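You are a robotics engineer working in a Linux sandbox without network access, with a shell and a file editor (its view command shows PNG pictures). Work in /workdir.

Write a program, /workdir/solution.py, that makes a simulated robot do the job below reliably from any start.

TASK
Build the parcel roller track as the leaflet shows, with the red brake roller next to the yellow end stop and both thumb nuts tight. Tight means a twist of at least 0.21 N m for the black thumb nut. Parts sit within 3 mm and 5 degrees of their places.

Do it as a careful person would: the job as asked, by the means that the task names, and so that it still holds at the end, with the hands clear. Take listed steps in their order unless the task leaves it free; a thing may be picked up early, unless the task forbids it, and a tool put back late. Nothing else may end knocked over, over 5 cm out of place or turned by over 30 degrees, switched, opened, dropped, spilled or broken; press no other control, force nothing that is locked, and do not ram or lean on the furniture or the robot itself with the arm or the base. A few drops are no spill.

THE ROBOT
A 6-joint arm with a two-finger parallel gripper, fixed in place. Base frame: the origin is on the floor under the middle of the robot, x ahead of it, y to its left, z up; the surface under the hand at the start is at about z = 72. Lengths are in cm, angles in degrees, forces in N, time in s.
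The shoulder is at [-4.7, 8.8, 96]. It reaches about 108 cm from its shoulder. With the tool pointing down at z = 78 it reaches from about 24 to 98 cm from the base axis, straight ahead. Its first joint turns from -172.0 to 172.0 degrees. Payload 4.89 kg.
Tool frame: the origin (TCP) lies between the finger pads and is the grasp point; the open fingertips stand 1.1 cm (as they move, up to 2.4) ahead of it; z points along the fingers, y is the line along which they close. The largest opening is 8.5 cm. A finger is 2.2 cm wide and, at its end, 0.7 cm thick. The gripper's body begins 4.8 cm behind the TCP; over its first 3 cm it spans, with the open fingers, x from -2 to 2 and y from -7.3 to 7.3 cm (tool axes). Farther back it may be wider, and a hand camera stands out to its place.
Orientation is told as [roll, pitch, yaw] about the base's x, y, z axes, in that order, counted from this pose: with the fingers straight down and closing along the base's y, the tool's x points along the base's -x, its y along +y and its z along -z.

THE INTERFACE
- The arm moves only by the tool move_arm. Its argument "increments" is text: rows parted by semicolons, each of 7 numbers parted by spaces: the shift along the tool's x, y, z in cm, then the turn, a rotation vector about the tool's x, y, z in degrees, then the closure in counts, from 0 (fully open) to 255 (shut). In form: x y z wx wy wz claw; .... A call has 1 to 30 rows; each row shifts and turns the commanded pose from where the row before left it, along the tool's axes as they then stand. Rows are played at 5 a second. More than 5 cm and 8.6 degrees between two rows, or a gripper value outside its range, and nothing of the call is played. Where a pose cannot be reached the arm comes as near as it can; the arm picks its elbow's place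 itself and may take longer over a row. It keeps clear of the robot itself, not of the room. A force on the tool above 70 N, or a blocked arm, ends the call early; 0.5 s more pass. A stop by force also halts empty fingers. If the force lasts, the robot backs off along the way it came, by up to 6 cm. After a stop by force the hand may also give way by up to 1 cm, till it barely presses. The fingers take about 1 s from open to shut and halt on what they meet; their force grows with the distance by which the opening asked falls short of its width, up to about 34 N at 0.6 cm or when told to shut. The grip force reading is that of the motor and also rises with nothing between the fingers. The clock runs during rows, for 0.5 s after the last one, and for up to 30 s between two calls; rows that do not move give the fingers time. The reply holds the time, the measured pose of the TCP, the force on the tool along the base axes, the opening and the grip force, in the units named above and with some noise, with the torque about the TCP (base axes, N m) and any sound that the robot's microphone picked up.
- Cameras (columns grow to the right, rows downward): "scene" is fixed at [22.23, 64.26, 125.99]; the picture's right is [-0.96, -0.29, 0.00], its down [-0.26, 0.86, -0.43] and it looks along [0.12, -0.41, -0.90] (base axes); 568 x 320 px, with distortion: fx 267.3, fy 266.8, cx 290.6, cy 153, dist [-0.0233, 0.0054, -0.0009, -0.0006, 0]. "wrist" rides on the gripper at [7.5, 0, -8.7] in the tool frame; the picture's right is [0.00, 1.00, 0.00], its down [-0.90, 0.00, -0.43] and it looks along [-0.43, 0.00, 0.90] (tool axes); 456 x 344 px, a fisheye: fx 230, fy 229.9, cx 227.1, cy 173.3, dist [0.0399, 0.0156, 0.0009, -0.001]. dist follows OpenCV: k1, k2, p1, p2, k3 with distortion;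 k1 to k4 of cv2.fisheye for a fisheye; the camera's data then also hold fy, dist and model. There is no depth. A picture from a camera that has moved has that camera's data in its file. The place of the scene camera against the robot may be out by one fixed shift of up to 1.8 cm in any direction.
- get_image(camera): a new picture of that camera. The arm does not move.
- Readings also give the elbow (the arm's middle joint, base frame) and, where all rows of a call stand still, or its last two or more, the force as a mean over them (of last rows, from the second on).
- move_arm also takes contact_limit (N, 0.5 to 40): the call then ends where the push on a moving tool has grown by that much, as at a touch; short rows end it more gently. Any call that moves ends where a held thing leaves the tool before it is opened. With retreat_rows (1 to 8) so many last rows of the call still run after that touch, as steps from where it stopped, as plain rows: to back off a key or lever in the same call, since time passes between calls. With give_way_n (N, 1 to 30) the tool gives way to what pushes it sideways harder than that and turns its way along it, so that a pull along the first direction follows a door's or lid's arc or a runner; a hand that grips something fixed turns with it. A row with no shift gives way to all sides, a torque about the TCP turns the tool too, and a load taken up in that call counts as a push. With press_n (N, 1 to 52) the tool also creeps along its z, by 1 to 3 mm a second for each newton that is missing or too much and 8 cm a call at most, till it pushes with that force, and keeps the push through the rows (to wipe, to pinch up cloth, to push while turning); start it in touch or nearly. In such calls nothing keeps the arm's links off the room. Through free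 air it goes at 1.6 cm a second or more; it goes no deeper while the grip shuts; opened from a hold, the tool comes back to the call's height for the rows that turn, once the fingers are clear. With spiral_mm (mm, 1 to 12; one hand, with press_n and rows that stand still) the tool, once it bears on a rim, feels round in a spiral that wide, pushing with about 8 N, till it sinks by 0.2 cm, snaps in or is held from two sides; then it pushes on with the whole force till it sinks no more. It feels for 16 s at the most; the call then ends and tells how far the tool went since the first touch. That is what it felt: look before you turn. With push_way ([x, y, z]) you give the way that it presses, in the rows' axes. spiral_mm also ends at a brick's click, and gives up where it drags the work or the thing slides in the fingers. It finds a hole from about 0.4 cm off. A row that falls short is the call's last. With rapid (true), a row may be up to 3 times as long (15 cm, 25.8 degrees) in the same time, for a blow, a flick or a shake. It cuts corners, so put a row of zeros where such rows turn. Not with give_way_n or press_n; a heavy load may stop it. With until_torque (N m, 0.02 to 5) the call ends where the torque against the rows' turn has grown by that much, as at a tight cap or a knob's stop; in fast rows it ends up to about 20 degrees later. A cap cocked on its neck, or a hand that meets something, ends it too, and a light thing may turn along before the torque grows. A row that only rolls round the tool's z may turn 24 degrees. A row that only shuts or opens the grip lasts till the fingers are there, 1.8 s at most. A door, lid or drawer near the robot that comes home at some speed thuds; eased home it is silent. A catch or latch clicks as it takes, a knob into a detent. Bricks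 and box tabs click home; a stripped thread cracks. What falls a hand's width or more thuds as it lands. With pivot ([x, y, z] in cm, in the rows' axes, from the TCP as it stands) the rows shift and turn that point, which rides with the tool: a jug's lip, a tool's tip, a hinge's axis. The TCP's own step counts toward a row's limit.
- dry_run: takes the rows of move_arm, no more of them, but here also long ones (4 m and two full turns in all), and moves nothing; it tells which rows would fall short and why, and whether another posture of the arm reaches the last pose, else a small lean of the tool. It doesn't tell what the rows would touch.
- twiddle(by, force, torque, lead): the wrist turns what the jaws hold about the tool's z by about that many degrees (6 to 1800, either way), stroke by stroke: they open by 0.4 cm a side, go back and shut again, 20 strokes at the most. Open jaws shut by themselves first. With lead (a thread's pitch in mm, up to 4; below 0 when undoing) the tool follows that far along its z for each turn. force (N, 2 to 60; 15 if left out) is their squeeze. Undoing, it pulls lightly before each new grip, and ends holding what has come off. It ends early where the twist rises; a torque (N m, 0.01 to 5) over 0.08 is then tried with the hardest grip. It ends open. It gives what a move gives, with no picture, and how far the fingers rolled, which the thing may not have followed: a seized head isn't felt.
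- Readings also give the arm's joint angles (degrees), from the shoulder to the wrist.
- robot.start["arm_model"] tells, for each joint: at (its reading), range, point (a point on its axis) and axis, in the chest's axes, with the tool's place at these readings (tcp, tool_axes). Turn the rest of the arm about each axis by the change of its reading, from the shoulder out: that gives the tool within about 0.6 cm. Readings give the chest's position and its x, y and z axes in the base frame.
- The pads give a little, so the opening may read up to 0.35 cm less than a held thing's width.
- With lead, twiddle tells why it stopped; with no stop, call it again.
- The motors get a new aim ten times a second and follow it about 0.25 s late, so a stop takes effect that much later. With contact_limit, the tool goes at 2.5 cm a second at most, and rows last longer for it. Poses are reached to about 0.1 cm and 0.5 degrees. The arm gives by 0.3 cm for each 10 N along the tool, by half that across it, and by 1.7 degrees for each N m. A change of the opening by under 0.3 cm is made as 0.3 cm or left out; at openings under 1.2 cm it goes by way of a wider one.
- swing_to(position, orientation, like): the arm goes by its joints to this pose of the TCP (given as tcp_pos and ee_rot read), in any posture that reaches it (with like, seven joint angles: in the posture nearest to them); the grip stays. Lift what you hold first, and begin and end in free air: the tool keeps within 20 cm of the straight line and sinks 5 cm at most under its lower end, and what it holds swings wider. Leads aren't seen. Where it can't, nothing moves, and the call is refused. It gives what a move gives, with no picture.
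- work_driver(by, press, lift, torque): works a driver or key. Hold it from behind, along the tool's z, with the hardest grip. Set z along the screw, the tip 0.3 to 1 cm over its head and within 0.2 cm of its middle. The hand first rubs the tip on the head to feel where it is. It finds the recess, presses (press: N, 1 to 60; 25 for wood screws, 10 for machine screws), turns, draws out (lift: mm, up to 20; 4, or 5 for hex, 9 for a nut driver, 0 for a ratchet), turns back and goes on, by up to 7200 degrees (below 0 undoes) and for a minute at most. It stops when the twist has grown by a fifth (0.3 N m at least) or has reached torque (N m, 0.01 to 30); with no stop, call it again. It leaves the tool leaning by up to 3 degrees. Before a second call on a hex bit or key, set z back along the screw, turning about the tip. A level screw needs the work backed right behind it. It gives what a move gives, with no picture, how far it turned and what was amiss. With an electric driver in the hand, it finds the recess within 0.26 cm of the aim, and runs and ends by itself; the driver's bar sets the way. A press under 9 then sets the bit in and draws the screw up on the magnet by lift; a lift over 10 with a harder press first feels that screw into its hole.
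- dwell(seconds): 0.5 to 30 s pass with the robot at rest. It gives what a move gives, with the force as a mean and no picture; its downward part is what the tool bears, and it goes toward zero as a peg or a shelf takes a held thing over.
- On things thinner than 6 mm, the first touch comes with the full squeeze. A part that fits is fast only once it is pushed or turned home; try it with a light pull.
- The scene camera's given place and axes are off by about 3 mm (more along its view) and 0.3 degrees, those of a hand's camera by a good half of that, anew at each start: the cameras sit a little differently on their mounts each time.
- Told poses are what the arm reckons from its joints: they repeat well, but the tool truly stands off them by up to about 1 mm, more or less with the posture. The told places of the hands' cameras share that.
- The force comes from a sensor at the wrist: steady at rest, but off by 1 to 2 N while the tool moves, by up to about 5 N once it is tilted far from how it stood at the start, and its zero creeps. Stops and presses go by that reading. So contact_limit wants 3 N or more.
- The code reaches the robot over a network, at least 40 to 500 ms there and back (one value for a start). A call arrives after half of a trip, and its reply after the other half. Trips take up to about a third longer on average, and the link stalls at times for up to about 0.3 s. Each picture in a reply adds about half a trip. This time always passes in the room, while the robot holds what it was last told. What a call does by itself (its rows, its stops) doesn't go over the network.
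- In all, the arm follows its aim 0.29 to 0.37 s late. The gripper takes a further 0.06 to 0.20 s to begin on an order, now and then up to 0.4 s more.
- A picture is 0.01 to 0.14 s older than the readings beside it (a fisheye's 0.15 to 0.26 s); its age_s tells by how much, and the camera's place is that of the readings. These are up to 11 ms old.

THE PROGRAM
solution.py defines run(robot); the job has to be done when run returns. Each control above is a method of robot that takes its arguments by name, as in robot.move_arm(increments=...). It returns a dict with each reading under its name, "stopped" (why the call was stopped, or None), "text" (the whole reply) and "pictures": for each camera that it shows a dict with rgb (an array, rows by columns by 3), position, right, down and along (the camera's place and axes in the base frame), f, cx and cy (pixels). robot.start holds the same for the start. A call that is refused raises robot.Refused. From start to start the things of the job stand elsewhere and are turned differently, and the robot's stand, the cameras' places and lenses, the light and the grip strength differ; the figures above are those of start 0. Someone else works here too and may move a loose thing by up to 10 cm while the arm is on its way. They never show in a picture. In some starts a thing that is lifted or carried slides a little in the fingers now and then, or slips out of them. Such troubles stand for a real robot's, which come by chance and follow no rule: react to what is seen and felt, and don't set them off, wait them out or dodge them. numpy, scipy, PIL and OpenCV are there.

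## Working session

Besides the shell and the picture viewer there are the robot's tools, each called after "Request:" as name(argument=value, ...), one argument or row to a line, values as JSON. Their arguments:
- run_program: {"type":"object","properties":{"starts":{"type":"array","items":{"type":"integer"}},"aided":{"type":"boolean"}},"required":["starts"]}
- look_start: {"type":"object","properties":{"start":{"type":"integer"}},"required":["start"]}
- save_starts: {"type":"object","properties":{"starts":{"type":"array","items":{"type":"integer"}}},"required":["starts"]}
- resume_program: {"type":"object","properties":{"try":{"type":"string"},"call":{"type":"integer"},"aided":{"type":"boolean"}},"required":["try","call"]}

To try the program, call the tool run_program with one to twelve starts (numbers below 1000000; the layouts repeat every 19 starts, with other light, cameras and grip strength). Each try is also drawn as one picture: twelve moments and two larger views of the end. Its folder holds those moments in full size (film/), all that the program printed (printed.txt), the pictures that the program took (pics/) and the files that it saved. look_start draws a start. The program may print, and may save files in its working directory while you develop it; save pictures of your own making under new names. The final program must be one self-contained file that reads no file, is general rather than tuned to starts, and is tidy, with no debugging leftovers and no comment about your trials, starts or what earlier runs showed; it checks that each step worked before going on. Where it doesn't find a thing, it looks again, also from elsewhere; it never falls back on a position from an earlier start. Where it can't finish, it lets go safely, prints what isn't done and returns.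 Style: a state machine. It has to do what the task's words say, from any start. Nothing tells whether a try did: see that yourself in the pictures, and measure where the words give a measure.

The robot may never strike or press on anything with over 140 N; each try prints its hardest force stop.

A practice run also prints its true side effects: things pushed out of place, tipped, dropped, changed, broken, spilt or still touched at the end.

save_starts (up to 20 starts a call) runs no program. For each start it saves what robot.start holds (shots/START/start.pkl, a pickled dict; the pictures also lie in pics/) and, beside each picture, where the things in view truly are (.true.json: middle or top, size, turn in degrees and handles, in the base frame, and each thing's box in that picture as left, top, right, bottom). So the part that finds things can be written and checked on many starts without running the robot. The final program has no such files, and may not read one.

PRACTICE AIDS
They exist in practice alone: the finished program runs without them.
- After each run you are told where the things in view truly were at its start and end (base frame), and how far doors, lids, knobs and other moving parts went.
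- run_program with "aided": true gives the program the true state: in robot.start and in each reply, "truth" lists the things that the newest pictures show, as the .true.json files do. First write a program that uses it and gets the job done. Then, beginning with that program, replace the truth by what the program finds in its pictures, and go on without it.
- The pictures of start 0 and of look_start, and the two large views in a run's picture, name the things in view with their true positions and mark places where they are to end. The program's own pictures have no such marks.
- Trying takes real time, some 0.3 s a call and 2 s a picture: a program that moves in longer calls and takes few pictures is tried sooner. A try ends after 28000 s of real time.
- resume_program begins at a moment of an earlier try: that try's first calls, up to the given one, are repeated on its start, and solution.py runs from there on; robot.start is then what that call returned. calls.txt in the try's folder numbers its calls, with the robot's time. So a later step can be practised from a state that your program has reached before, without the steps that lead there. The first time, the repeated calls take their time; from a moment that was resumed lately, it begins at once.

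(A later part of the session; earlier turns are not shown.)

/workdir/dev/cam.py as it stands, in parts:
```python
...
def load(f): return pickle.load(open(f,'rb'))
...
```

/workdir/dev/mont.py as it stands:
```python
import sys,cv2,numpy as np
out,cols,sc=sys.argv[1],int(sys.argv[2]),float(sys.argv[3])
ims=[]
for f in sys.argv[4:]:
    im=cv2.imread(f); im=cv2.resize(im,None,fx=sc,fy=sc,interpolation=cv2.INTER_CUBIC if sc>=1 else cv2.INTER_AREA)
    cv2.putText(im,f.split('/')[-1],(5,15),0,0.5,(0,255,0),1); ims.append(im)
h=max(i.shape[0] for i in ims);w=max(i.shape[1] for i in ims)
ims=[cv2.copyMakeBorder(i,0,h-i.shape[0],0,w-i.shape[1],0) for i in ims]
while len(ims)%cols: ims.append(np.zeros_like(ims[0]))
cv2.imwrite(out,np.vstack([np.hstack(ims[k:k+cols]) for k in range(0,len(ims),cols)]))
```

View /workdir/tmp/m.png

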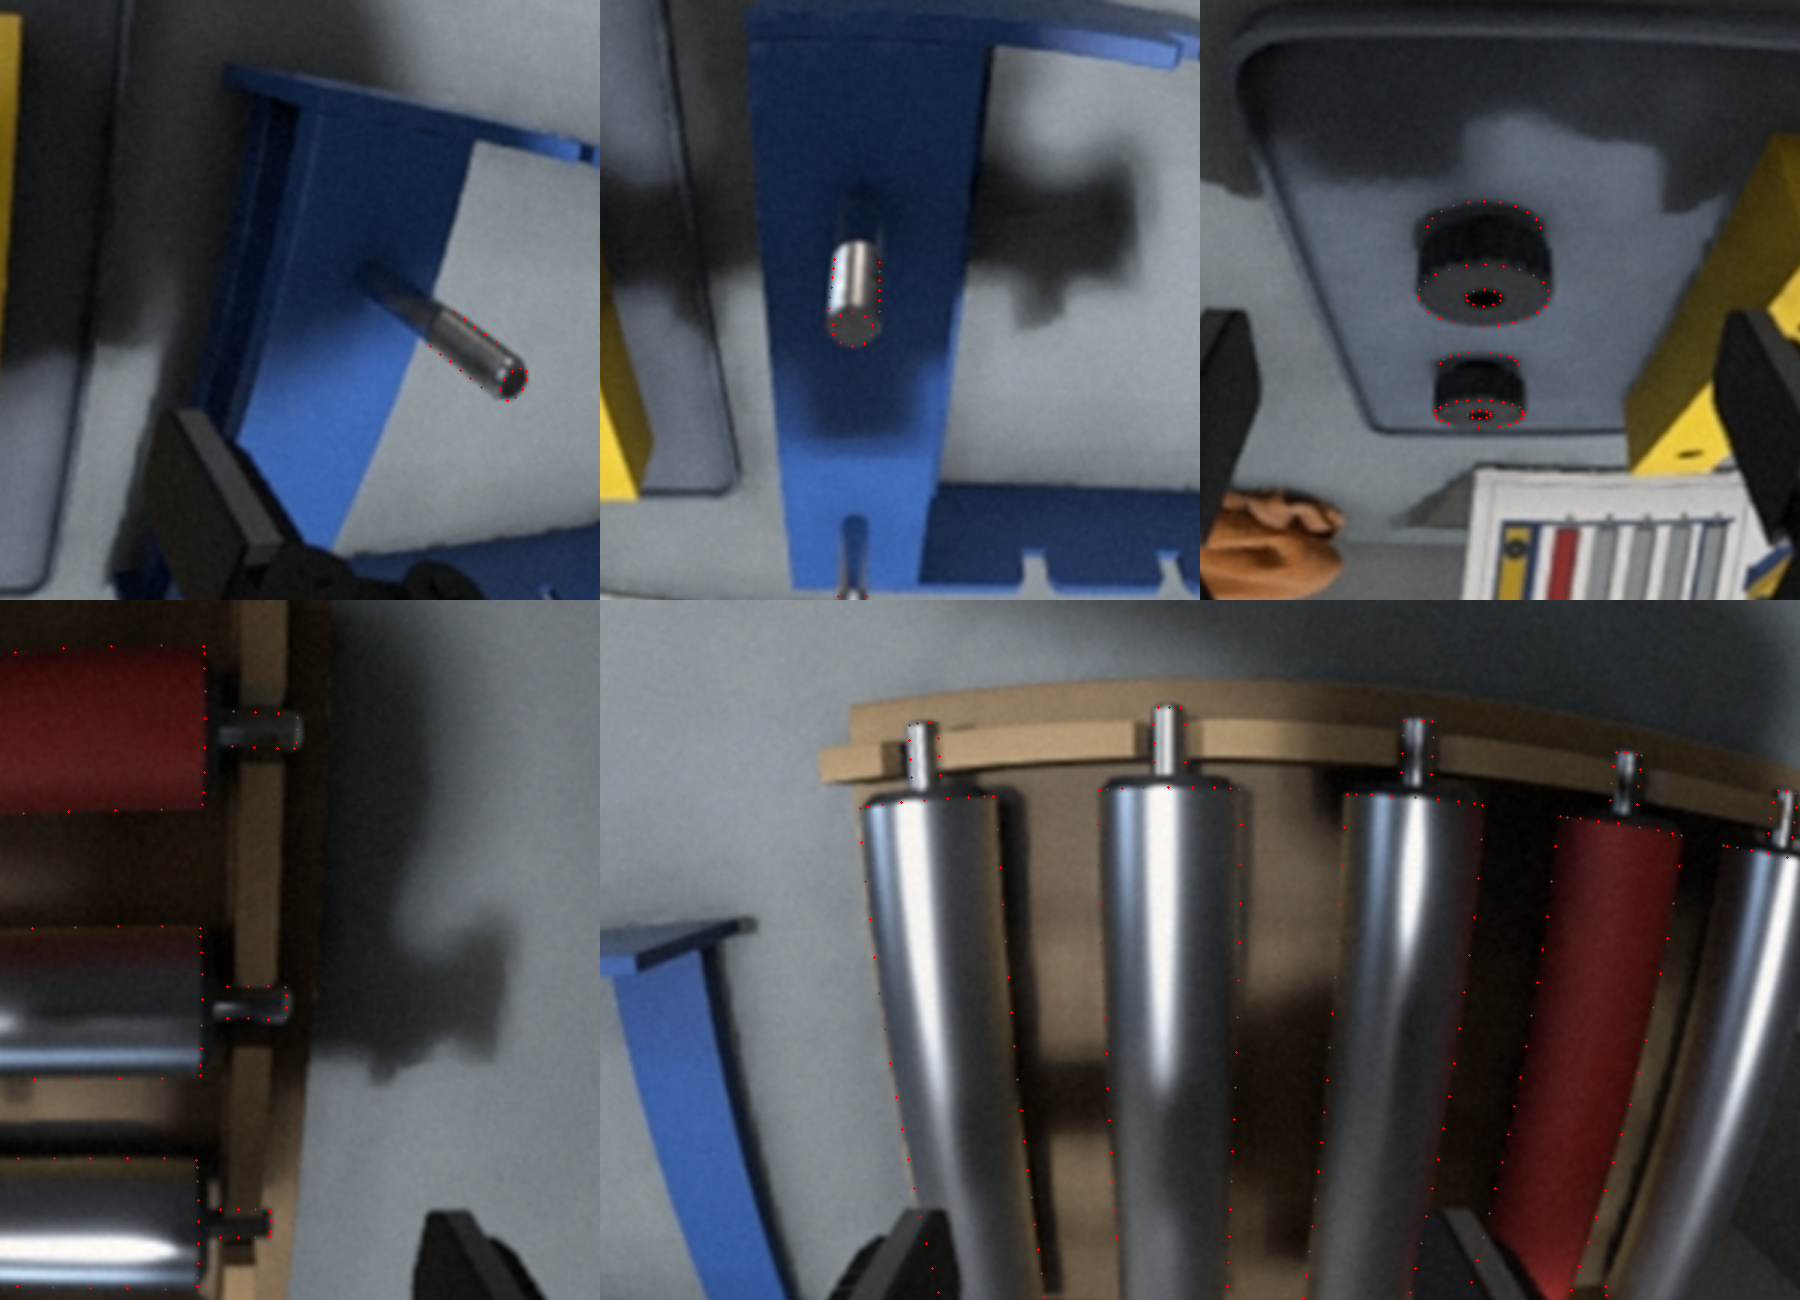

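```bash
cd /workdir; cat > dev/base.py <<'EOF'
import numpy as np, cv2, pickle, time
from scipy.spatial.transform import Rotation as Rot
R0=np.diag([-1.,1.,-1.])
def rpy2R(r): return Rot.from_euler('xyz',r,degrees=True).as_matrix()@R0
def Rz(a): return Rot.from_euler('z',a,degrees=True).as_matrix()
class Arm:
    def __init__(s,robot):
        s.r=robot; s.last=robot.start; s.claw=0; s.sync()
    def sync(s): s.cp,s.cR=s.p,s.R
    @property
    def p(s): return np.array(s.last['tcp_pos'],float)
    @property
    def R(s): return rpy2R(s.last['ee_rot'])
    def rows(s,p,R,step=4.0,ang=7.0,still=0):
        p0,Ra=s.cp,s.cR
        rv=Rot.from_matrix(Ra.T@R).as_rotvec(degrees=True)
        n=int(max(1,np.ceil(np.linalg.norm(p-p0)/step),np.ceil(np.linalg.norm(rv)/ang)))
        out=[];Rc=Ra
        for i in range(n):
            d=Rc.T@(p-p0)/n
            out.append(list(d)+list(rv/n)+[s.claw]); Rc=Rc@Rot.from_rotvec(rv/n,degrees=True).as_matrix()
        out+=[[0]*6+[s.claw]]*still
        return out
    def play(s,rows,**k):
        for i in range(0,len(rows),30):
            s.last=s.r.move_arm(increments=';'.join(' '.join('%.4f'%v for v in r[:6])+' %d'%r[6] for r in rows[i:i+30]),**k)
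            if s.last['stopped']: print('STOP',s.last['stopped']); break
        s.extra()
        return s.last
    def extra(s):
        known=('t:','tcp_pos','ee_rot','contact_force','ft_torque','width','gripper_force','joint','elbow','chest')
        for l in s.last['text'].split('\n'):
            if not l.startswith(known): print('   >',l)
    def show(s,tag):
        print(tag,s.p,s.last['ee_rot'],'F',s.last['contact_force'],s.last['ft_torque'],'w',s.last['width'],s.last['gripper_force'],'t',s.last['t'])
    def go(s,p,R=None,step=4.0,still=0,**k):
        R=s.cR if R is None else R
        p=np.array(p,float)
        s.play(s.rows(p,R,step,still=still),**k)
        s.cp,s.cR=p,R
        print('go',p.round(2),'err',(s.p-p).round(2),Rot.from_matrix(s.R@R.T).as_rotvec(degrees=True).round(1),'F',s.last['contact_force'],s.last['ft_torque'],'w',s.last['width'],'t',s.last['t'])
        if s.last['stopped']: s.sync()
        return s.last
    def grip(s,c):
        s.claw=c; s.play([[0]*6+[c]]); s.show('grip %d'%c)
    def pic(s,name,cam='wrist'):
        r=s.r.get_image(camera=cam)
        d=dict(r['pictures'][cam]); d['truth']=r.get('truth'); d['tcp']=s.p; d['R']=s.R; d['width']=s.last['width']
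        pickle.dump(d,open(name+'.pkl','wb')); cv2.imwrite(name+'.png',d['rgb'][...,::-1])
        return r
EOF
cat > dev/e3.py <<'EOF'
def run(robot):
    a=Arm(robot)
    Fo=np.array([43.779,52.809,71.92]); FR=Rz(-2.31); RF=rpy2R([0,0,90-2.31])
    Co=np.array([8.702,49.748,71.94]); CR=Rz(.11); RC=rpy2R([0,0,90.11])
    a.go([20,50,90],RC)
    for c in (30,60,90,120,150,180,210,240,255,120):
        a.grip(c); a.pic('g%d'%c)
    for k,(src,x) in enumerate([(2,-13.2),(1,-8),(0,-2.8),(-2,2.4),(-1,7.6)]):
        p=Co+CR@[5.6*src,0,2.8+.8]
        a.go(p+[0,0,7],RC); a.grip(120); a.go(p,step=1,still=2,contact_limit=8); a.grip(255); a.go(p+[0,0,7],step=2,still=3); a.pic('h%d'%k)
        q=Fo+FR@[x,0,3.8+.8]
        a.go(q+[0,0,6],RF); a.go(q+[0,0,3],still=3); a.pic('i%d'%k)
        a.go(q-[0,0,.5],step=.3,contact_limit=5); print('dz',a.p[2]-q[2]); a.last=robot.dwell(seconds=.5); a.show('dwell')
        a.grip(135); a.go(q+[0,0,7],step=2,still=2); a.pic('j%d'%k)
    So=np.array([66.664,50.445,75.138]); RS=rpy2R([0,0,90-.9])
    a.go([a.p[0],a.p[1],88]); a.go(So+[0,0,12],RS); a.grip(100); a.go(So+[0,0,4]); a.go(So,step=1,contact_limit=8,still=2); a.grip(255); a.go(So+[0,0,11],step=2,still=3); a.pic('k0')
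    q=Fo+FR@[13.9,0,7.8]
    a.go(q+[0,0,6],RF,still=3); a.pic('k1'); a.go(q+[0,0,5.2],still=3); a.pic('k2')
    a.go(q-[0,0,.5],step=.3,contact_limit=5); print('dz',a.p[2]-q[2]); a.last=robot.dwell(seconds=.5); a.show('dwell'); a.pic('k3')
EOF
cat dev/base.py dev/e3.py > solution.py
```

```text
(no output)
```

Request:
run_program(
  starts=[0],
  aided=true,
)

```text
start 0: the program ran to its end; ended at 166 s after 106 calls; force stops 0; side effects: track stop is still touched; picture: runs/005_start0/film.png
truly, at the start (base frame, cm): roller track frame middle [43.8, 52.8, 76.8], turned -2.0 degrees; steel track roller middle [-2.5, 49.7, 74.8], turned 0.0 degrees; steel track roller middle [8.7, 49.8, 74.8], turned 0.0 degrees; steel track roller middle [14.3, 49.8, 74.8], turned 0.0 degrees; steel track roller middle [19.9, 49.8, 74.8], turned 0.0 degrees; red brake roller middle [3.1, 49.7, 74.8], turned 0.0 degrees; yellow end stop middle [66.7, 50.4, 73.8], turned -1.0 degrees; black thumb nut middle [73.6, 46.3, 73.2], turned -91.0 degrees; black thumb nut middle [73.8, 54.3, 73.2], turned -91.0 degrees; roller cradle middle [8.7, 49.8, 73.8], turned 0.0 degrees
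truly, at the end (base frame, cm): roller track frame middle [43.8, 52.8, 76.8], turned -2.0 degrees; steel track roller middle [46.2, 52.7, 75.8], turned -2.0 degrees; steel track roller middle [41.0, 53.0, 75.8], turned -2.0 degrees; steel track roller middle [35.8, 53.2, 75.8], turned -2.0 degrees; steel track roller middle [30.6, 53.3, 75.8], turned -3.0 degrees; red brake roller middle [51.4, 52.6, 75.8], turned -2.0 degrees; yellow end stop middle [57.7, 52.3, 78.4], turned -2.0 degrees; black thumb nut middle [73.6, 46.3, 73.2], turned -91.0 degrees; black thumb nut middle [73.8, 54.3, 73.2], turned -91.0 degrees; end stop tray middle [70.2, 50.4, 72.4], turned -1.0 degrees; roller track leaflet middle [55.4, 81.5, 85.3], turned -12.0 degrees; red tape gun middle [88.6, 50.3, 74.9], turned 92.0 degrees; label feeder middle [101.5, 47.1, 75.7], turned 0.0 degrees
2: the force on the tool changed by as much as was asked; the commanded pose now lies on the row's line, as far along as the tool got
go [51.37 52.5  76.02] err [-0.02 -0.01  0.49] [0.1 0.1 0. ] F [-0.3, 0.1, -1.9] [-0.02, -0.04, 0.01] w 3.13 t 136.9
dz -0.009999999999990905
dwell [51.36 52.5  76.52] [0.0, -0.1, 87.7] F [-0.1, 0.0, -1.7] [-0.01, -0.02, 0.01] w 3.13 33.7 t 138.2
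   > mean force: [-0.26, -0.08, 0.06]
grip 135 [51.36 52.5  76.53] [0.0, -0.1, 87.7] F [-0.3, 0.1, 0.6] [-0.01, -0.04, -0.01] w 4.08 0.0 t 139.6
   > mean force: [-0.16, -0.18, 0.52]
go [51.37 52.5  83.52] err [-0.02 -0.    0.03] [-0.  -0.1 -0. ] F [-0.3, 0.3, 0.2] [-0.04, -0.04, -0.03] w 4.08 t 141.6
go [51.35 52.5  88.  ] err [-0.03  0.01 -0.03] [-0.  -0.1 -0. ] F [-0.2, -0.5, 0.0] [0.08, -0.02, -0.02] w 4.08 t 143.1
go [66.66 50.44 87.14] err [0.03 0.01 0.  ] [ 0.1 -0.  -0.1] F [-0.3, -0.2, 0.3] [0.01, -0.05, -0.01] w 4.08 t 144.7
   > mean force: [-0.48, 0.12, 0.33]
grip 100 [66.64 50.46 87.12] [-0.1, -0.1, 89.0] F [-0.9, -0.2, 0.4] [0.01, -0.11, -0.01] w 5.16 0.1 t 146.1
go [66.66 50.44 79.14] err [0.04 0.05 0.05] [ 0.1 -0.1 -0.1] F [0.2, -0.2, 0.5] [0.04, 0.05, 0.01] w 5.16 t 147.3
   > mean force: [0.06, 0.03, 0.46]
go [66.66 50.44 75.14] err [-0.01 -0.01  0.01] [ 0.1 -0.2 -0.1] F [0.1, -0.1, 0.4] [0.01, 0.02, -0.01] w 5.16 t 150.1
   > mean force: [-0.04, -0.01, 0.74]
grip 255 [66.64 50.44 75.16] [-0.1, -0.1, 89.0] F [-0.9, 0.0, 1.7] [-0.21, -0.03, -0.05] w 3.0 33.7 t 152.3
   > mean force: [-0.11, -0.08, -0.99]
go [66.66 50.44 86.14] err [-0.02 -0.04 -0.04] [ 0.1 -0.1 -0.1] F [0.1, -0.3, -1.3] [0.04, 0.02, -0.02] w 3.0 t 154.9
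   > mean force: [-0.1, -0.1, -1.06]
go [57.67 52.25 85.72] err [-0.05  0.   -0.03] [ 0.1 -0.1 -0.1] F [0.4, 0.0, -0.9] [0.01, 0.07, -0.01] w 3.0 t 157.3
   > mean force: [0.05, -0.29, -0.73]
go [57.67 52.25 84.92] err [-0.03 -0.01 -0.05] [ 0.1 -0.1 -0.1] F [0.2, -0.2, -0.7] [0.03, 0.04, -0.01] w 3.0 t 159.2
STOP stopped in row 20: the force on the tool changed by as much as was asked; the commanded pose now lies on the row's line, as far along as the tool got
   > stopped in row 20: the force on the tool changed by as much as was asked; the commanded pose now lies on the row's line, as far along as the tool got
go [57.67 52.25 79.22] err [-0.01  0.03  0.54] [ 0.1 -0.1 -0.1] F [-0.3, -0.7, 0.8] [0.12, -0.04, 0.0] w 3.0 t 164.3
dz 0.04000000000000625
dwell [57.65 52.27 79.76] [-0.1, -0.1, 87.6] F [-0.2, 0.2, 0.1] [0.04, -0.01, 0.02] w 3.0 33.6 t 165.5
```

```bash
cd /workdir/runs/005_start0; grep -v "mean force" printed.txt | sed -n 1,30p | cut -c1-170; grep -n "^dz\|grip 255" printed.txt | cut -c1-150; tail -3 calls.txt; python3 ../../dev/mont.py ../../tmp/m.png 4 1 h0.png i0.png j0.png h3.png i3.png h4.png i4.png j4.png k0.png k1.png k2.png k3.png
```

```text
go [20. 50. 90.] err [-0.05 -0.01  0.04] [-0.3 -0.  -0. ] F [0.2, -0.2, 0.4] [0.04, 0.04, 0.01] w 8.53 t 3.3
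grip 30 [19.95 49.99 90.05] [0.0, 0.3, 90.0] F [0.1, -0.2, 0.2] [0.03, 0.02, 0.01] w 7.53 0.0 t 4.5
grip 60 [19.95 49.99 90.05] [0.0, 0.3, 90.0] F [0.3, -0.3, 0.4] [0.05, 0.06, 0.0] w 6.51 0.1 t 6.0
grip 90 [19.95 49.99 90.05] [0.0, 0.3, 90.0] F [0.4, -0.3, 0.4] [0.05, 0.07, 0.0] w 5.51 0.0 t 7.5
grip 120 [19.95 49.99 90.05] [0.0, 0.3, 90.0] F [-0.1, -0.3, 0.3] [0.07, 0.0, 0.0] w 4.51 0.2 t 9.0
grip 150 [19.95 49.99 90.05] [0.0, 0.3, 90.0] F [0.1, 0.0, 0.4] [0.01, 0.01, 0.01] w 3.51 0.0 t 10.5
grip 180 [19.95 49.99 90.05] [0.0, 0.3, 90.0] F [0.1, -0.3, 0.5] [0.04, 0.02, 0.01] w 2.51 0.0 t 12.2
grip 210 [19.95 49.99 90.05] [0.0, 0.3, 90.0] F [0.1, -0.2, 0.3] [0.04, 0.02, 0.0] w 1.51 0.0 t 13.7
grip 240 [19.95 49.99 90.05] [0.0, 0.3, 90.0] F [0.1, -0.2, 0.3] [0.03, 0.02, 0.01] w 0.49 0.1 t 15.3
grip 255 [19.95 49.99 90.05] [0.0, 0.3, 90.0] F [0.3, -0.1, 0.3] [0.02, 0.04, 0.0] w 0.0 27.1 t 16.8
grip 120 [19.95 49.99 90.05] [0.0, 0.3, 90.0] F [0.2, -0.2, 0.5] [0.04, 0.04, 0.0] w 4.51 0.1 t 18.9
go [19.9  49.77 82.54] err [-0.01 -0.07 -0.04] [-0.3 -0.  -0.1] F [0.1, 0.2, 0.1] [-0.03, 0.0, 0.01] w 4.51 t 20.5
grip 120 [19.88 49.69 82.53] [0.0, 0.3, 90.0] F [0.1, 0.2, 0.4] [-0.02, 0.02, 0.0] w 4.51 0.0 t 21.5
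go [19.9  49.77 75.54] err [-0.  0.  0.] [-0.3 -0.  -0.1] F [0.4, -0.4, 0.4] [0.05, 0.06, 0.0] w 4.51 t 25.5
grip 255 [19.89 49.77 75.55] [0.0, 0.2, 90.0] F [0.5, -0.6, 0.2] [0.1, 0.07, -0.02] w 3.13 33.6 t 27.1
go [19.9  49.77 82.54] err [-0.03 -0.03  0.06] [-0.3 -0.  -0.1] F [0.0, 0.3, -2.2] [-0.05, 0.01, -0.03] w 3.13 t 29.3
go [30.59 53.34 82.52] err [-0.01 -0.09  0.02] [ 0.   0.1 -0.2] F [-0.1, 0.0, -1.8] [-0.03, 0.01, -0.01] w 3.13 t 31.2
go [30.59 53.34 79.52] err [-0.02 -0.07 -0.04] [ 0.   0.  -0.2] F [-0.1, -0.4, -1.7] [0.04, 0.01, 0.0] w 3.13 t 32.8
STOP stopped in row 12: the force on the tool changed by as much as was asked; the commanded pose now lies on the row's line, as far along as the tool got
   > stopped in row 12: the force on the tool changed by as much as was asked; the commanded pose now lies on the row's line, as far along as the tool got
go [30.59 53.34 76.02] err [-0.02 -0.04  0.54] [ 0.   0.  -0.2] F [0.1, -0.3, -2.0] [0.03, -0.03, 0.03] w 3.13 t 36.4
dz 0.04000000000000625
dwell [30.57 53.3  76.58] [0.0, 0.0, 87.5] F [-0.4, -0.5, -1.7] [0.06, -0.07, 0.02] w 3.13 33.5 t 37.6
grip 135 [30.57 53.31 76.58] [0.0, 0.0, 87.5] F [0.0, -0.2, 0.4] [0.03, 0.01, 0.0] w 4.08 0.0 t 38.8
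go [30.59 53.34 83.52] err [-0.04 -0.01 -0.04] [0. 0. 0.] F [-0.4, -0.2, 0.1] [0.01, -0.04, -0.02] w 4.08 t 40.8
go [14.3  49.76 82.54] err [-0.01 -0.07 -0.08] [0.  0.  0.1] F [-0.2, 0.0, 0.5] [0.0, -0.01, -0.01] w 4.08 t 42.9
grip 120 [14.33 49.7  82.47] [0.1, 0.0, 90.2] F [0.2, 0.0, 0.3] [0.0, 0.04, 0.0] w 4.48 0.1 t 44.1
go [14.3  49.76 75.54] err [-0.   -0.02 -0.06] [-0.   0.1  0.1] F [-0.4, -0.1, 0.1] [0.02, -0.05, 0.0] w 4.48 t 48.1
grip 255 [14.29 49.74 75.49] [0.1, -0.1, 90.2] F [-1.1, -1.1, 2.9] [-0.12, -0.07, -0.06] w 3.13 34.4 t 49.7
go [14.3  49.76 82.54] err [-0.03 -0.04 -0.03] [-0.   0.1  0.1] F [-0.1, 0.1, -2.6] [-0.01, -0.02, -0.02] w 3.13 t 52.0
19:grip 255 [19.95 49.99 90.05] [0.0, 0.3, 90.0] F [0.3, -0.1, 0.3] [0.02, 0.04, 0.0] w 0.0 27.1 t 16.8
28:grip 255 [19.89 49.77 75.55] [0.0, 0.2, 90.0] F [0.5, -0.6, 0.2] [0.1, 0.07, -0.02] w 3.13 33.6 t 27.1
37:dz 0.04000000000000625
49:grip 255 [14.29 49.74 75.49] [0.1, -0.1, 90.2] F [-1.1, -1.1, 2.9] [-0.12, -0.07, -0.06] w 3.13 34.4 t 49.7
58:dz -0.03999999999999204
70:grip 255 [ 8.7  49.73 75.44] [-0.1, 0.0, 90.1] F [0.0, 0.2, 0.4] [0.15, 0.02, 0.02] w 3.13 34.1 t 74.9
79:dz -0.06999999999999318
91:grip 255 [-2.52 49.75 75.34] [-0.1, 0.0, 89.9] F [0.5, -0.4, 1.5] [0.03, -0.01, 0.07] w 3.13 33.5 t 99.8
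100:dz -0.14999999999999147
112:grip 255 [ 3.09 49.6  75.49] [0.2, -0.1, 90.0] F [-0.4, -0.8, 1.4] [0.35, -0.07, -0.02] w 3.13 33.7 t 125.8
121:dz -0.009999999999990905
135:grip 255 [66.64 50.44 75.16] [-0.1, -0.1, 89.0] F [-0.9, 0.0, 1.7] [-0.21, -0.03, -0.05] w 3.0 33.7 t 152.3
145:dz 0.04000000000000625
104 164.3 s move_arm
105 165.5 s dwell
106 165.8 s get_image
```

View /workdir/tmp/m.png

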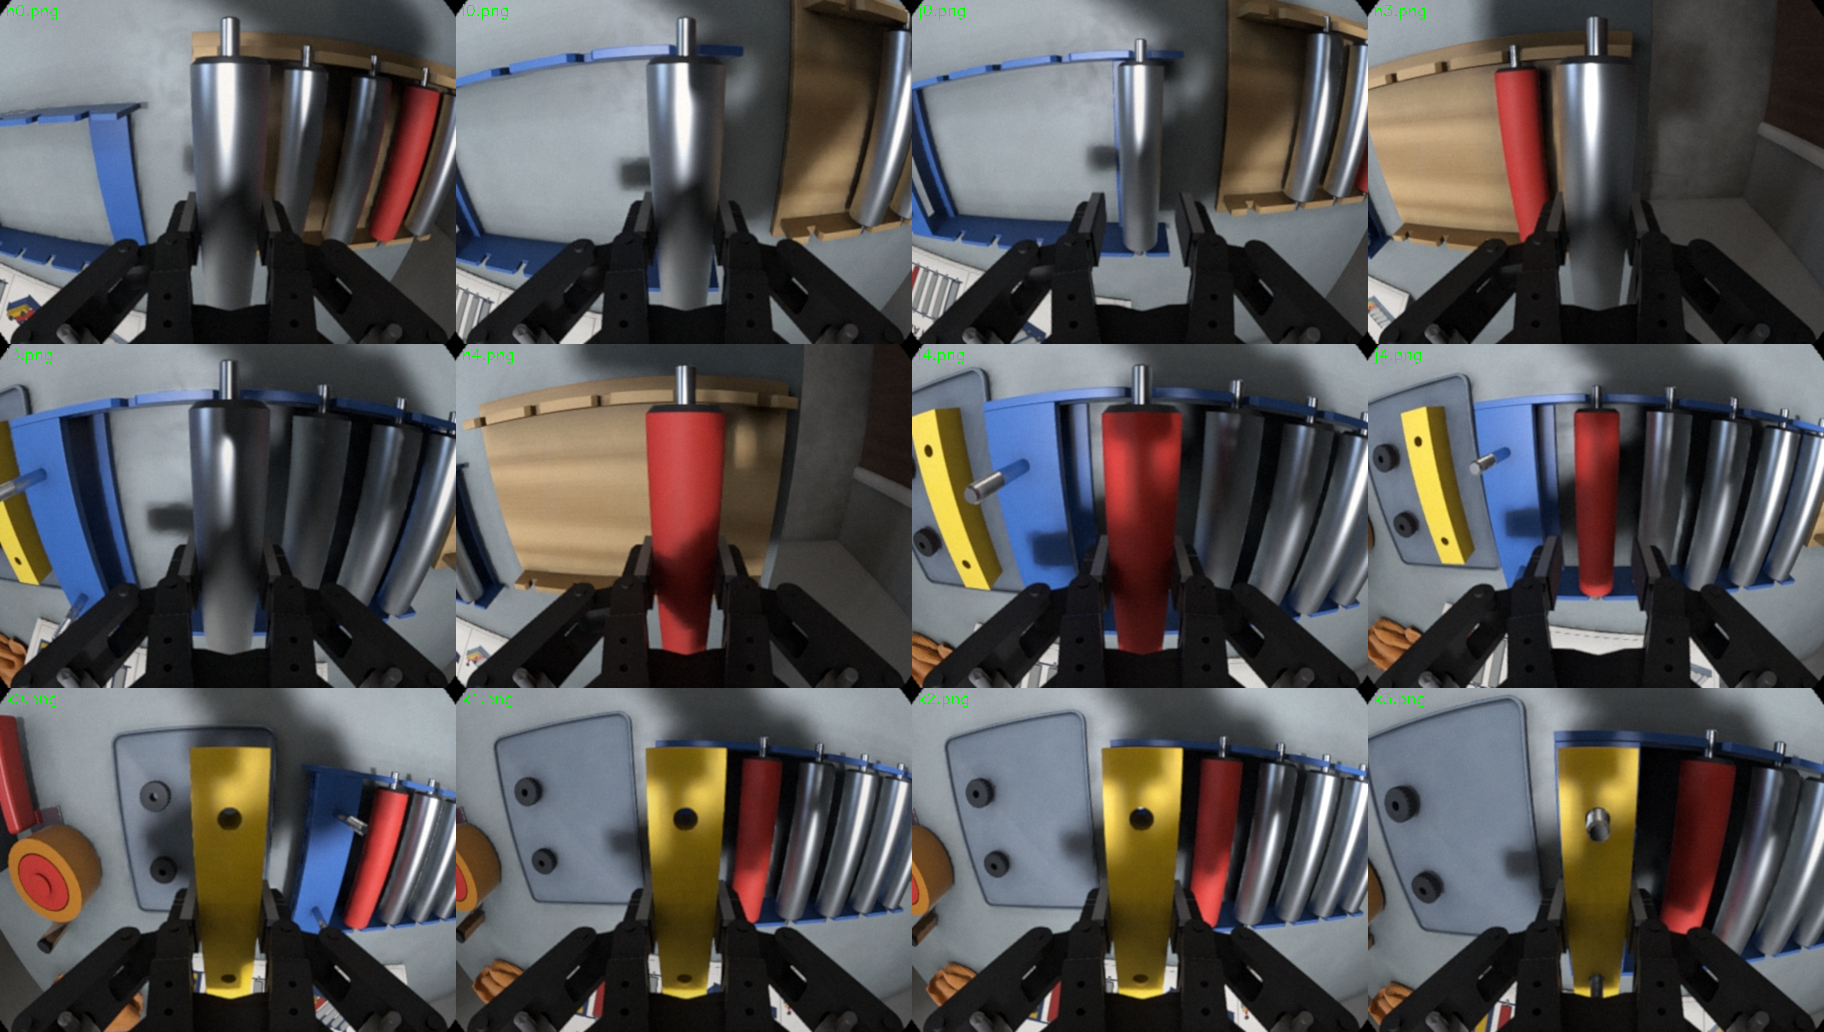

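```bash
cd /workdir; cat > dev/e4.py <<'EOF'
def run(robot):
    a=Arm(robot)
    print(robot.start.keys())
    a.last=robot.dwell(seconds=.5); a.sync()
    Fo=np.array([43.779,52.809,71.92]); FR=Rz(-2.31); RF=rpy2R([0,0,90-2.31])
    a.grip(120); a.go(a.p+[0,0,7],step=2)
    for k,s in enumerate((-1,1)):
        n=np.array([73.677,50.35,73.924])+Rz(-.91)@[0,4*s,0]
        a.go(n+[0,0,12],RF); a.grip(110); a.go(n+[0,0,5],still=3); a.pic('n%d'%k); a.go(n+[0,0,1.0],step=1,contact_limit=6,still=2); a.grip(255); a.go(n+[0,0,12],step=2,still=3); a.pic('o%d'%k)
        q=Fo+FR@[13.9,5*s,9.6+1.6+1.0]
        a.go(q+[0,0,2],RF); a.go(q+[0,0,1],still=3); a.pic('p%d'%k)
        a.go(q-[0,0,1],step=.2,contact_limit=4); print('dz',a.p[2]-q[2]); a.last=robot.dwell(seconds=.5); a.show('dwell'); a.pic('q%d'%k)
        if k==0:
            a.last=robot.move_arm(increments='0 0 0 0 0 0 255;'*9+'0 0 0 0 0 0 255',press_n=8,spiral_mm=2); a.extra(); a.show('spiral'); print('dz',a.p[2]-q[2])
        for i in range(6):
            a.last=robot.twiddle(by=1800 if i else 360,force=15,torque=0.35,lead=1.25); print(a.last['stopped']); a.extra(); a.show('tw'); print('dz',a.p[2]-q[2]); a.pic('r%d_%d'%(k,i))
            if 'tight' in a.last['text'] or 'rose' in a.last['text']: break
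        a.sync(); a.grip(110); a.go(a.p+[0,0,6],step=2,still=3); a.pic('s%d'%k)
EOF
cat dev/base.py dev/e4.py > solution.py
```

```text
(no output)
```

Request:
resume_program(
  try="runs/005_start0",
  call=105,
  aided=true,
)

```text
start 0: the program ran to its end; ended at 410 s after 56 calls; force stops 0; side effects: none; picture: runs/006_start0/film.png
truly, at the start (base frame, cm): roller track frame middle [43.8, 52.8, 76.8], turned -2.0 degrees; steel track roller middle [-2.5, 49.7, 74.8], turned 0.0 degrees; steel track roller middle [8.7, 49.8, 74.8], turned 0.0 degrees; steel track roller middle [14.3, 49.8, 74.8], turned 0.0 degrees; steel track roller middle [19.9, 49.8, 74.8], turned 0.0 degrees; red brake roller middle [3.1, 49.7, 74.8], turned 0.0 degrees; yellow end stop middle [66.7, 50.4, 73.8], turned -1.0 degrees; black thumb nut middle [73.6, 46.3, 73.2], turned -91.0 degrees; black thumb nut middle [73.8, 54.3, 73.2], turned -91.0 degrees; roller cradle middle [8.7, 49.8, 73.8], turned 0.0 degrees
truly, at the end (base frame, cm): roller track frame middle [43.8, 52.8, 76.8], turned -2.0 degrees; steel track roller middle [46.2, 52.6, 75.8], turned -2.0 degrees; steel track roller middle [41.0, 53.0, 75.8], turned -2.0 degrees; steel track roller middle [35.8, 53.2, 75.8], turned -3.0 degrees; steel track roller middle [30.6, 53.3, 75.8], turned -3.0 degrees; red brake roller middle [51.4, 52.6, 75.8], turned -2.0 degrees; yellow end stop middle [57.7, 52.2, 78.4], turned -3.0 degrees; black thumb nut middle [66.2, 49.5, 73.2], turned -89.0 degrees; black thumb nut middle [57.9, 57.2, 80.6], turned -97.0 degrees; end stop tray middle [70.2, 50.4, 72.4], turned -1.0 degrees; roller track leaflet middle [55.4, 81.5, 85.3],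 turned -12.0 degrees; red tape gun middle [88.6, 50.3, 74.9], turned 92.0 degrees
0.03, -0.02, -0.01] w 4.81 0.1 t 230.6
   > mean force: [-0.01, 0.08, 0.26]
go [73.74 54.35 78.92] err [ 0.01  0.05 -0.04] [ 0.   0.2 -0.1] F [0.0, -0.1, 0.8] [0.02, 0.02, -0.01] w 4.81 t 232.4
   > mean force: [-0.01, 0.19, 0.52]
go [73.74 54.35 74.92] err [ 0.02  0.03 -0.  ] [ 0.   0.2 -0.1] F [0.1, -0.1, 0.3] [0.02, 0.02, -0.01] w 4.81 t 235.5
   > mean force: [-0.2, 0.13, 0.52]
grip 255 [73.76 54.38 74.94] [0.2, 0.0, 87.8] F [-0.2, 0.3, 0.5] [-0.03, -0.03, -0.02] w 2.89 34.3 t 237.2
   > mean force: [-0.12, -0.09, 0.05]
go [73.74 54.35 85.92] err [ 0.06  0.06 -0.07] [0.  0.2 0.1] F [-0.3, -0.1, -0.1] [0.01, -0.03, -0.01] w 2.89 t 239.8
go [57.87 57.24 86.12] err [-0.03 -0.03  0.02] [0.  0.2 0.1] F [0.4, -0.4, 0.2] [0.06, 0.07, -0.01] w 2.89 t 241.9
   > mean force: [0.08, 0.03, 0.34]
go [57.87 57.24 85.12] err [ 0.04 -0.04  0.  ] [0.  0.2 0.1] F [-0.1, -0.1, 0.1] [0.01, -0.01, 0.0] w 2.89 t 243.5
STOP stopped in row 10: the force on the tool changed by as much as was asked; the commanded pose now lies on the row's line, as far along as the tool got
   > stopped in row 10: the force on the tool changed by as much as was asked; the commanded pose now lies on the row's line, as far along as the tool got
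go [57.87 57.24 83.12] err [ 0.02 -0.   -0.05] [0.  0.2 0.1] F [1.3, 1.4, -1.7] [-0.05, -0.04, 0.03] w 2.89 t 246.9
dz -1.0500000000000114
dwell [57.89 57.24 83.07] [0.2, 0.0, 87.9] F [1.3, 1.3, -1.8] [-0.07, -0.02, 0.02] w 2.89 34.3 t 248.2
None
   > mean force: [-0.15, -0.11, 0.21]
   > fingers rolled: 360.0
   > strokes: 3
tw [57.87 57.17 82.96] [0.4, -0.1, -92.1] F [0.0, -0.4, 0.1] [0.05, -0.01, -0.01] w 4.24 0.1 t 268.8
dz -1.1600000000000108
None
   > mean force: [-0.01, -0.12, 0.14]
   > fingers rolled: 920.0
   > strokes: 6
tw [57.9  57.22 82.75] [0.1, -1.0, -112.1] F [0.1, -0.5, 0.3] [0.07, 0.03, -0.01] w 4.24 0.0 t 332.0
dz -1.3700000000000045
the twist at the wrist rose to the torque asked for
   > mean force: [0.08, -0.17, 0.19]
   > fingers rolled: 851.0
   > strokes: 7
   > stopped: the twist at the wrist rose to the torque asked for
tw [57.89 57.24 82.56] [-0.7, -0.3, -50.1] F [0.2, -0.3, 0.2] [0.03, 0.03, -0.02] w 4.32 0.1 t 405.8
dz -1.5600000000000023
   > mean force: [0.14, -0.21, 0.22]
grip 110 [57.89 57.24 82.56] [-0.7, -0.3, -50.1] F [0.3, -0.3, 0.3] [0.04, 0.05, -0.02] w 4.81 0.0 t 407.2
   > mean force: [0.0, -0.12, 0.23]
go [57.89 57.24 88.56] err [ 0.   -0.01  0.01] [0. 0. 0.] F [0.1, -0.2, 0.1] [0.03, 0.01, -0.02] w 4.81 t 409.2
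```

```bash
cd /workdir/runs/006_start0; grep -v "mean force" printed.txt | sed -n 1,34p | cut -c1-220; ls *.png | tr '\n' ' '; python3 ../../dev/mont.py ../../tmp/m.png 4 1 n0.png o0.png p0.png q0.png r0_0.png s0.png n1.png o1.png p1.png q1.png r1_0.png s1.png
```

```text
grip 120 [57.69 52.29 79.77] [-0.1, -0.2, 87.6] F [0.1, 0.4, 0.6] [-0.05, 0.01, -0.01] w 4.51 0.1 t 168.2
go [57.69 52.29 86.77] err [-0.07 -0.03 -0.06] [0. 0. 0.] F [-0.1, 0.1, 0.2] [-0.02, -0.01, -0.01] w 4.51 t 169.8
go [73.61 46.35 85.92] err [-0.    0.03 -0.08] [-0.3  0.1 -0.1] F [0.0, -0.1, 0.2] [0.0, -0.01, 0.0] w 4.51 t 171.6
grip 110 [73.57 46.41 85.94] [0.0, 0.3, 87.6] F [-0.3, -0.3, 0.4] [0.03, -0.03, -0.01] w 4.81 0.0 t 173.2
go [73.61 46.35 78.92] err [-0.01  0.05  0.04] [-0.3 -0.1 -0.1] F [-0.4, -0.3, 0.3] [0.03, -0.03, 0.0] w 4.81 t 175.0
go [73.61 46.35 74.92] err [-0.09 -0.   -0.  ] [-0.3  0.  -0.1] F [-0.3, -0.2, 0.8] [0.03, -0.03, 0.01] w 4.81 t 178.1
grip 255 [73.52 46.35 74.93] [-0.1, 0.3, 87.6] F [-0.3, 0.0, 0.8] [0.0, -0.03, 0.01] w 0.0 24.3 t 179.9
go [73.61 46.35 85.92] err [-0.05  0.02 -0.01] [-0.3  0.  -0.1] F [-0.2, -0.2, 0.4] [0.03, -0.03, -0.02] w 0.0 t 182.5
go [57.47 47.25 86.12] err [-0.04 -0.02 -0.03] [-0.3 -0.2 -0.1] F [0.3, -0.4, 0.4] [0.07, 0.07, 0.0] w 0.0 t 184.6
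go [57.47 47.25 85.12] err [-0.02 -0.    0.  ] [-0.3 -0.1 -0.1] F [0.0, -0.1, 0.4] [0.0, 0.02, 0.0] w 0.0 t 186.3
STOP stopped in row 9: the force on the tool changed by as much as was asked; the commanded pose now lies on the row's line, as far along as the tool got
   > stopped in row 9: the force on the tool changed by as much as was asked; the commanded pose now lies on the row's line, as far along as the tool got
go [57.47 47.25 83.12] err [-0.03 -0.02  0.85] [-0.3  0.  -0.1] F [0.3, 0.4, 0.7] [-0.05, 0.01, -0.01] w 0.0 t 189.0
dz -0.15000000000000568
dwell [57.44 47.23 83.97] [-0.1, 0.3, 87.6] F [0.4, 0.5, 0.1] [-0.06, 0.06, 0.0] w 0.0 25.1 t 190.2
   > the tool went since the first touch: [0.21, -0.21, 0.01]
spiral [57.65 47.03 83.98] [0.0, 0.0, 87.7] F [-2.3, 3.3, 8.7] [0.08, 0.09, -0.02] w 0.0 24.9 t 207.9
dz -0.14000000000000057
the jaws are shut, and hold nothing
   > fingers rolled: 0.0
   > strokes: 0
   > stopped: the jaws are shut, and hold nothing
tw [57.6  46.98 83.98] [-0.1, 0.3, 87.6] F [0.1, 0.0, 0.4] [0.01, 0.02, -0.01] w 0.0 24.6 t 210.2
dz -0.14000000000000057
the jaws are shut, and hold nothing
   > fingers rolled: 0.0
   > strokes: 0
   > stopped: the jaws are shut, and hold nothing
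tw [57.6  46.98 83.98] [-0.1, 0.3, 87.6] F [-0.1, -0.2, 0.6] [0.03, 0.0, -0.01] w 0.0 25.1 t 212.8
dz -0.14000000000000057
the jaws are shut, and hold nothing
   > fingers rolled: 0.0
   > strokes: 0
   > stopped: the jaws are shut, and hold nothing
film.png n0.png n1.png o0.png o1.png p0.png p1.png q0.png q1.png r0_0.png r0_1.png r0_2.png r0_3.png r0_4.png r0_5.png r1_0.png r1_1.png r1_2.png s0.png s1.png 
```

View /workdir/tmp/m.png

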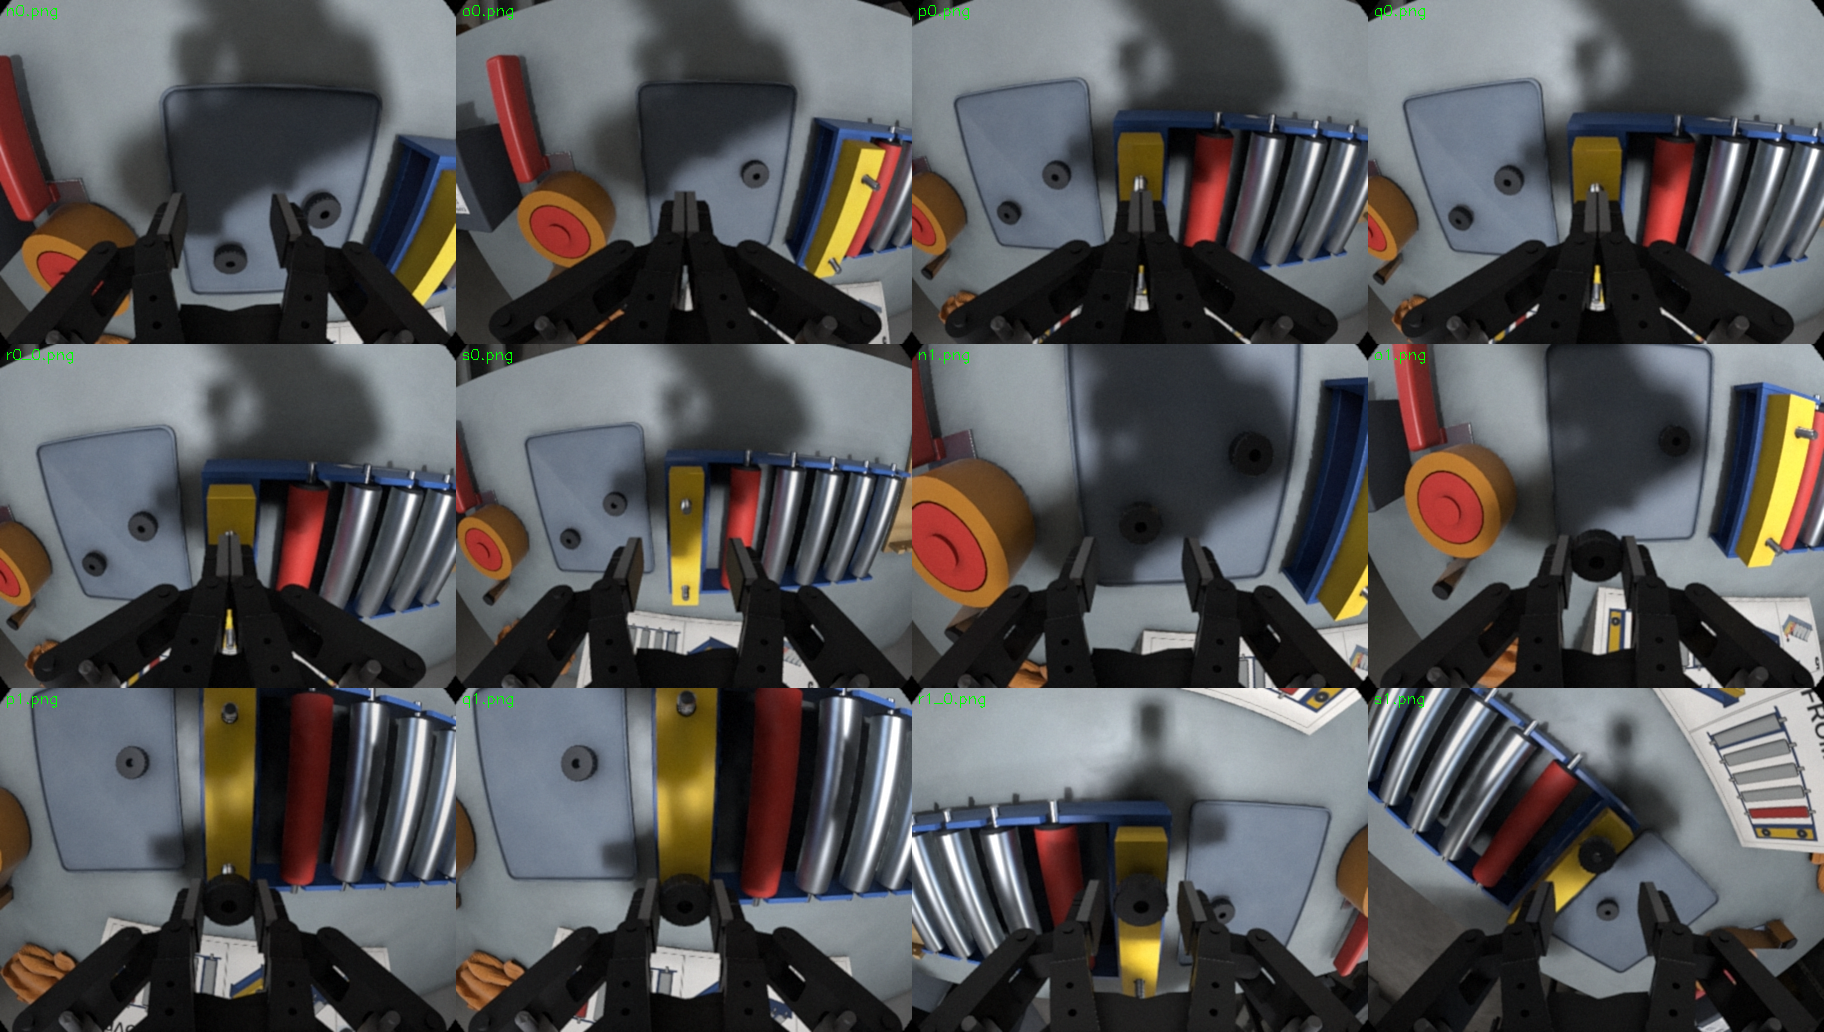

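```bash
cd /workdir; ls runs/006_start0/pics | head -8; python3 - <<'EOF'
import sys; sys.path.insert(0,'dev')
from cam import *
for t in load('runs/006_start0/r1_2.pkl')['truth']: print(t)
print([ (t['name'],t['centre']) for t in load('runs/006_start0/q1.pkl')['truth'] if 'nut' in t['name']])
ims=[]
for f in ['004_start0/b0','005_start0/g60','005_start0/g120','005_start0/g150','005_start0/g180','005_start0/g255']:
    c=load(f'runs/{f}.pkl'); im=(255*(c['rgb'][150:,:,::-1]/255.)**.5).astype(np.uint8); im=cv2.resize(im,None,fx=2,fy=2)
    for x in range(0,456,20):
        cv2.putText(im,str(x),(2*x-8,10),0,.33,(0,255,0),1)
        for y in range(160,344,20): cv2.circle(im,(2*x,2*(y-150)),1,(0,0,255),-1); cv2.putText(im,str(y),(0,2*(y-150)),0,.33,(0,255,0),1)
    cv2.putText(im,str(c['width']),(400,40),0,.6,(0,255,255),1); ims.append(im)
cv2.imwrite('tmp/m.png',np.vstack([np.hstack(ims[i:i+2]) for i in (0,2,4)]))
EOF
```

```text
138_wrist.json
138_wrist.png
143_wrist.json
143_wrist.png
146_wrist.json
146_wrist.png
150_wrist.json
150_wrist.png
{'name': 'roller track frame', 'centre': [43.8, 52.8, 76.8], 'size': [32.0, 17.4, 9.6], 'yaw': -2.0, 'tilt': 0, 'foot_top_z': [72.0, 81.6]}
{'name': 'steel track roller', 'centre': [46.2, 52.6, 75.8], 'size': [3.2, 19.0, 3.2], 'yaw': -2.0, 'tilt': 0, 'foot_top_z': [74.2, 77.4]}
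{'name': 'steel track roller', 'centre': [41.0, 53.0, 75.8], 'size': [3.2, 19.0, 3.2], 'yaw': -2.0, 'tilt': 0, 'foot_top_z': [74.2, 77.4]}
{'name': 'steel track roller', 'centre': [35.8, 53.2, 75.8], 'size': [3.2, 19.0, 3.2], 'yaw': -3.0, 'tilt': 0, 'foot_top_z': [74.2, 77.4]}
{'name': 'steel track roller', 'centre': [30.6, 53.3, 75.8], 'size': [3.2, 19.0, 3.2], 'yaw': -3.0, 'tilt': 0, 'foot_top_z': [74.2, 77.4]}
{'name': 'red brake roller', 'centre': [51.4, 52.6, 75.8], 'size': [3.2, 19.0, 3.2], 'yaw': -2.0, 'tilt': 0, 'foot_top_z': [74.2, 77.4]}
{'name': 'yellow end stop', 'centre': [57.7, 52.2, 78.4], 'size': [3.0, 15.6, 2.8], 'yaw': -3.0, 'tilt': 0, 'foot_top_z': [77.0, 79.8]}
{'name': 'black thumb nut', 'centre': [66.2, 49.5, 73.2], 'size': [2.9, 2.9, 1.6], 'yaw': -89.0, 'tilt': 0, 'foot_top_z': [72.4, 74.0]}
{'name': 'black thumb nut', 'centre': [57.9, 57.2, 80.6], 'size': [2.9, 2.9, 1.6], 'yaw': -97.0, 'tilt': 0, 'foot_top_z': [79.8, 81.4]}
{'name': 'end stop tray', 'centre': [70.2, 50.4, 72.4], 'size': [16.0, 21.0, 0.9], 'yaw': -1.0, 'tilt': 0, 'foot_top_z': [72.0, 72.9]}
{'name': 'roller track leaflet', 'centre': [55.4, 81.5, 85.3], 'size': [42.0, 19.3, 26.5], 'yaw': -12.0, 'tilt': 0, 'foot_top_z': [72.0, 98.5]}
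{'name': 'red tape gun', 'centre': [88.6, 50.3, 74.9], 'size': [30.7, 12.5, 5.8], 'yaw': 92.0, 'tilt': 0, 'foot_top_z': [72.0, 77.8], 'handles': [[90.7, 41.0, 74.9]]}
[('black thumb nut', [66.2, 49.5, 73.2]), ('black thumb nut', [57.9, 57.2, 81.3])]
```

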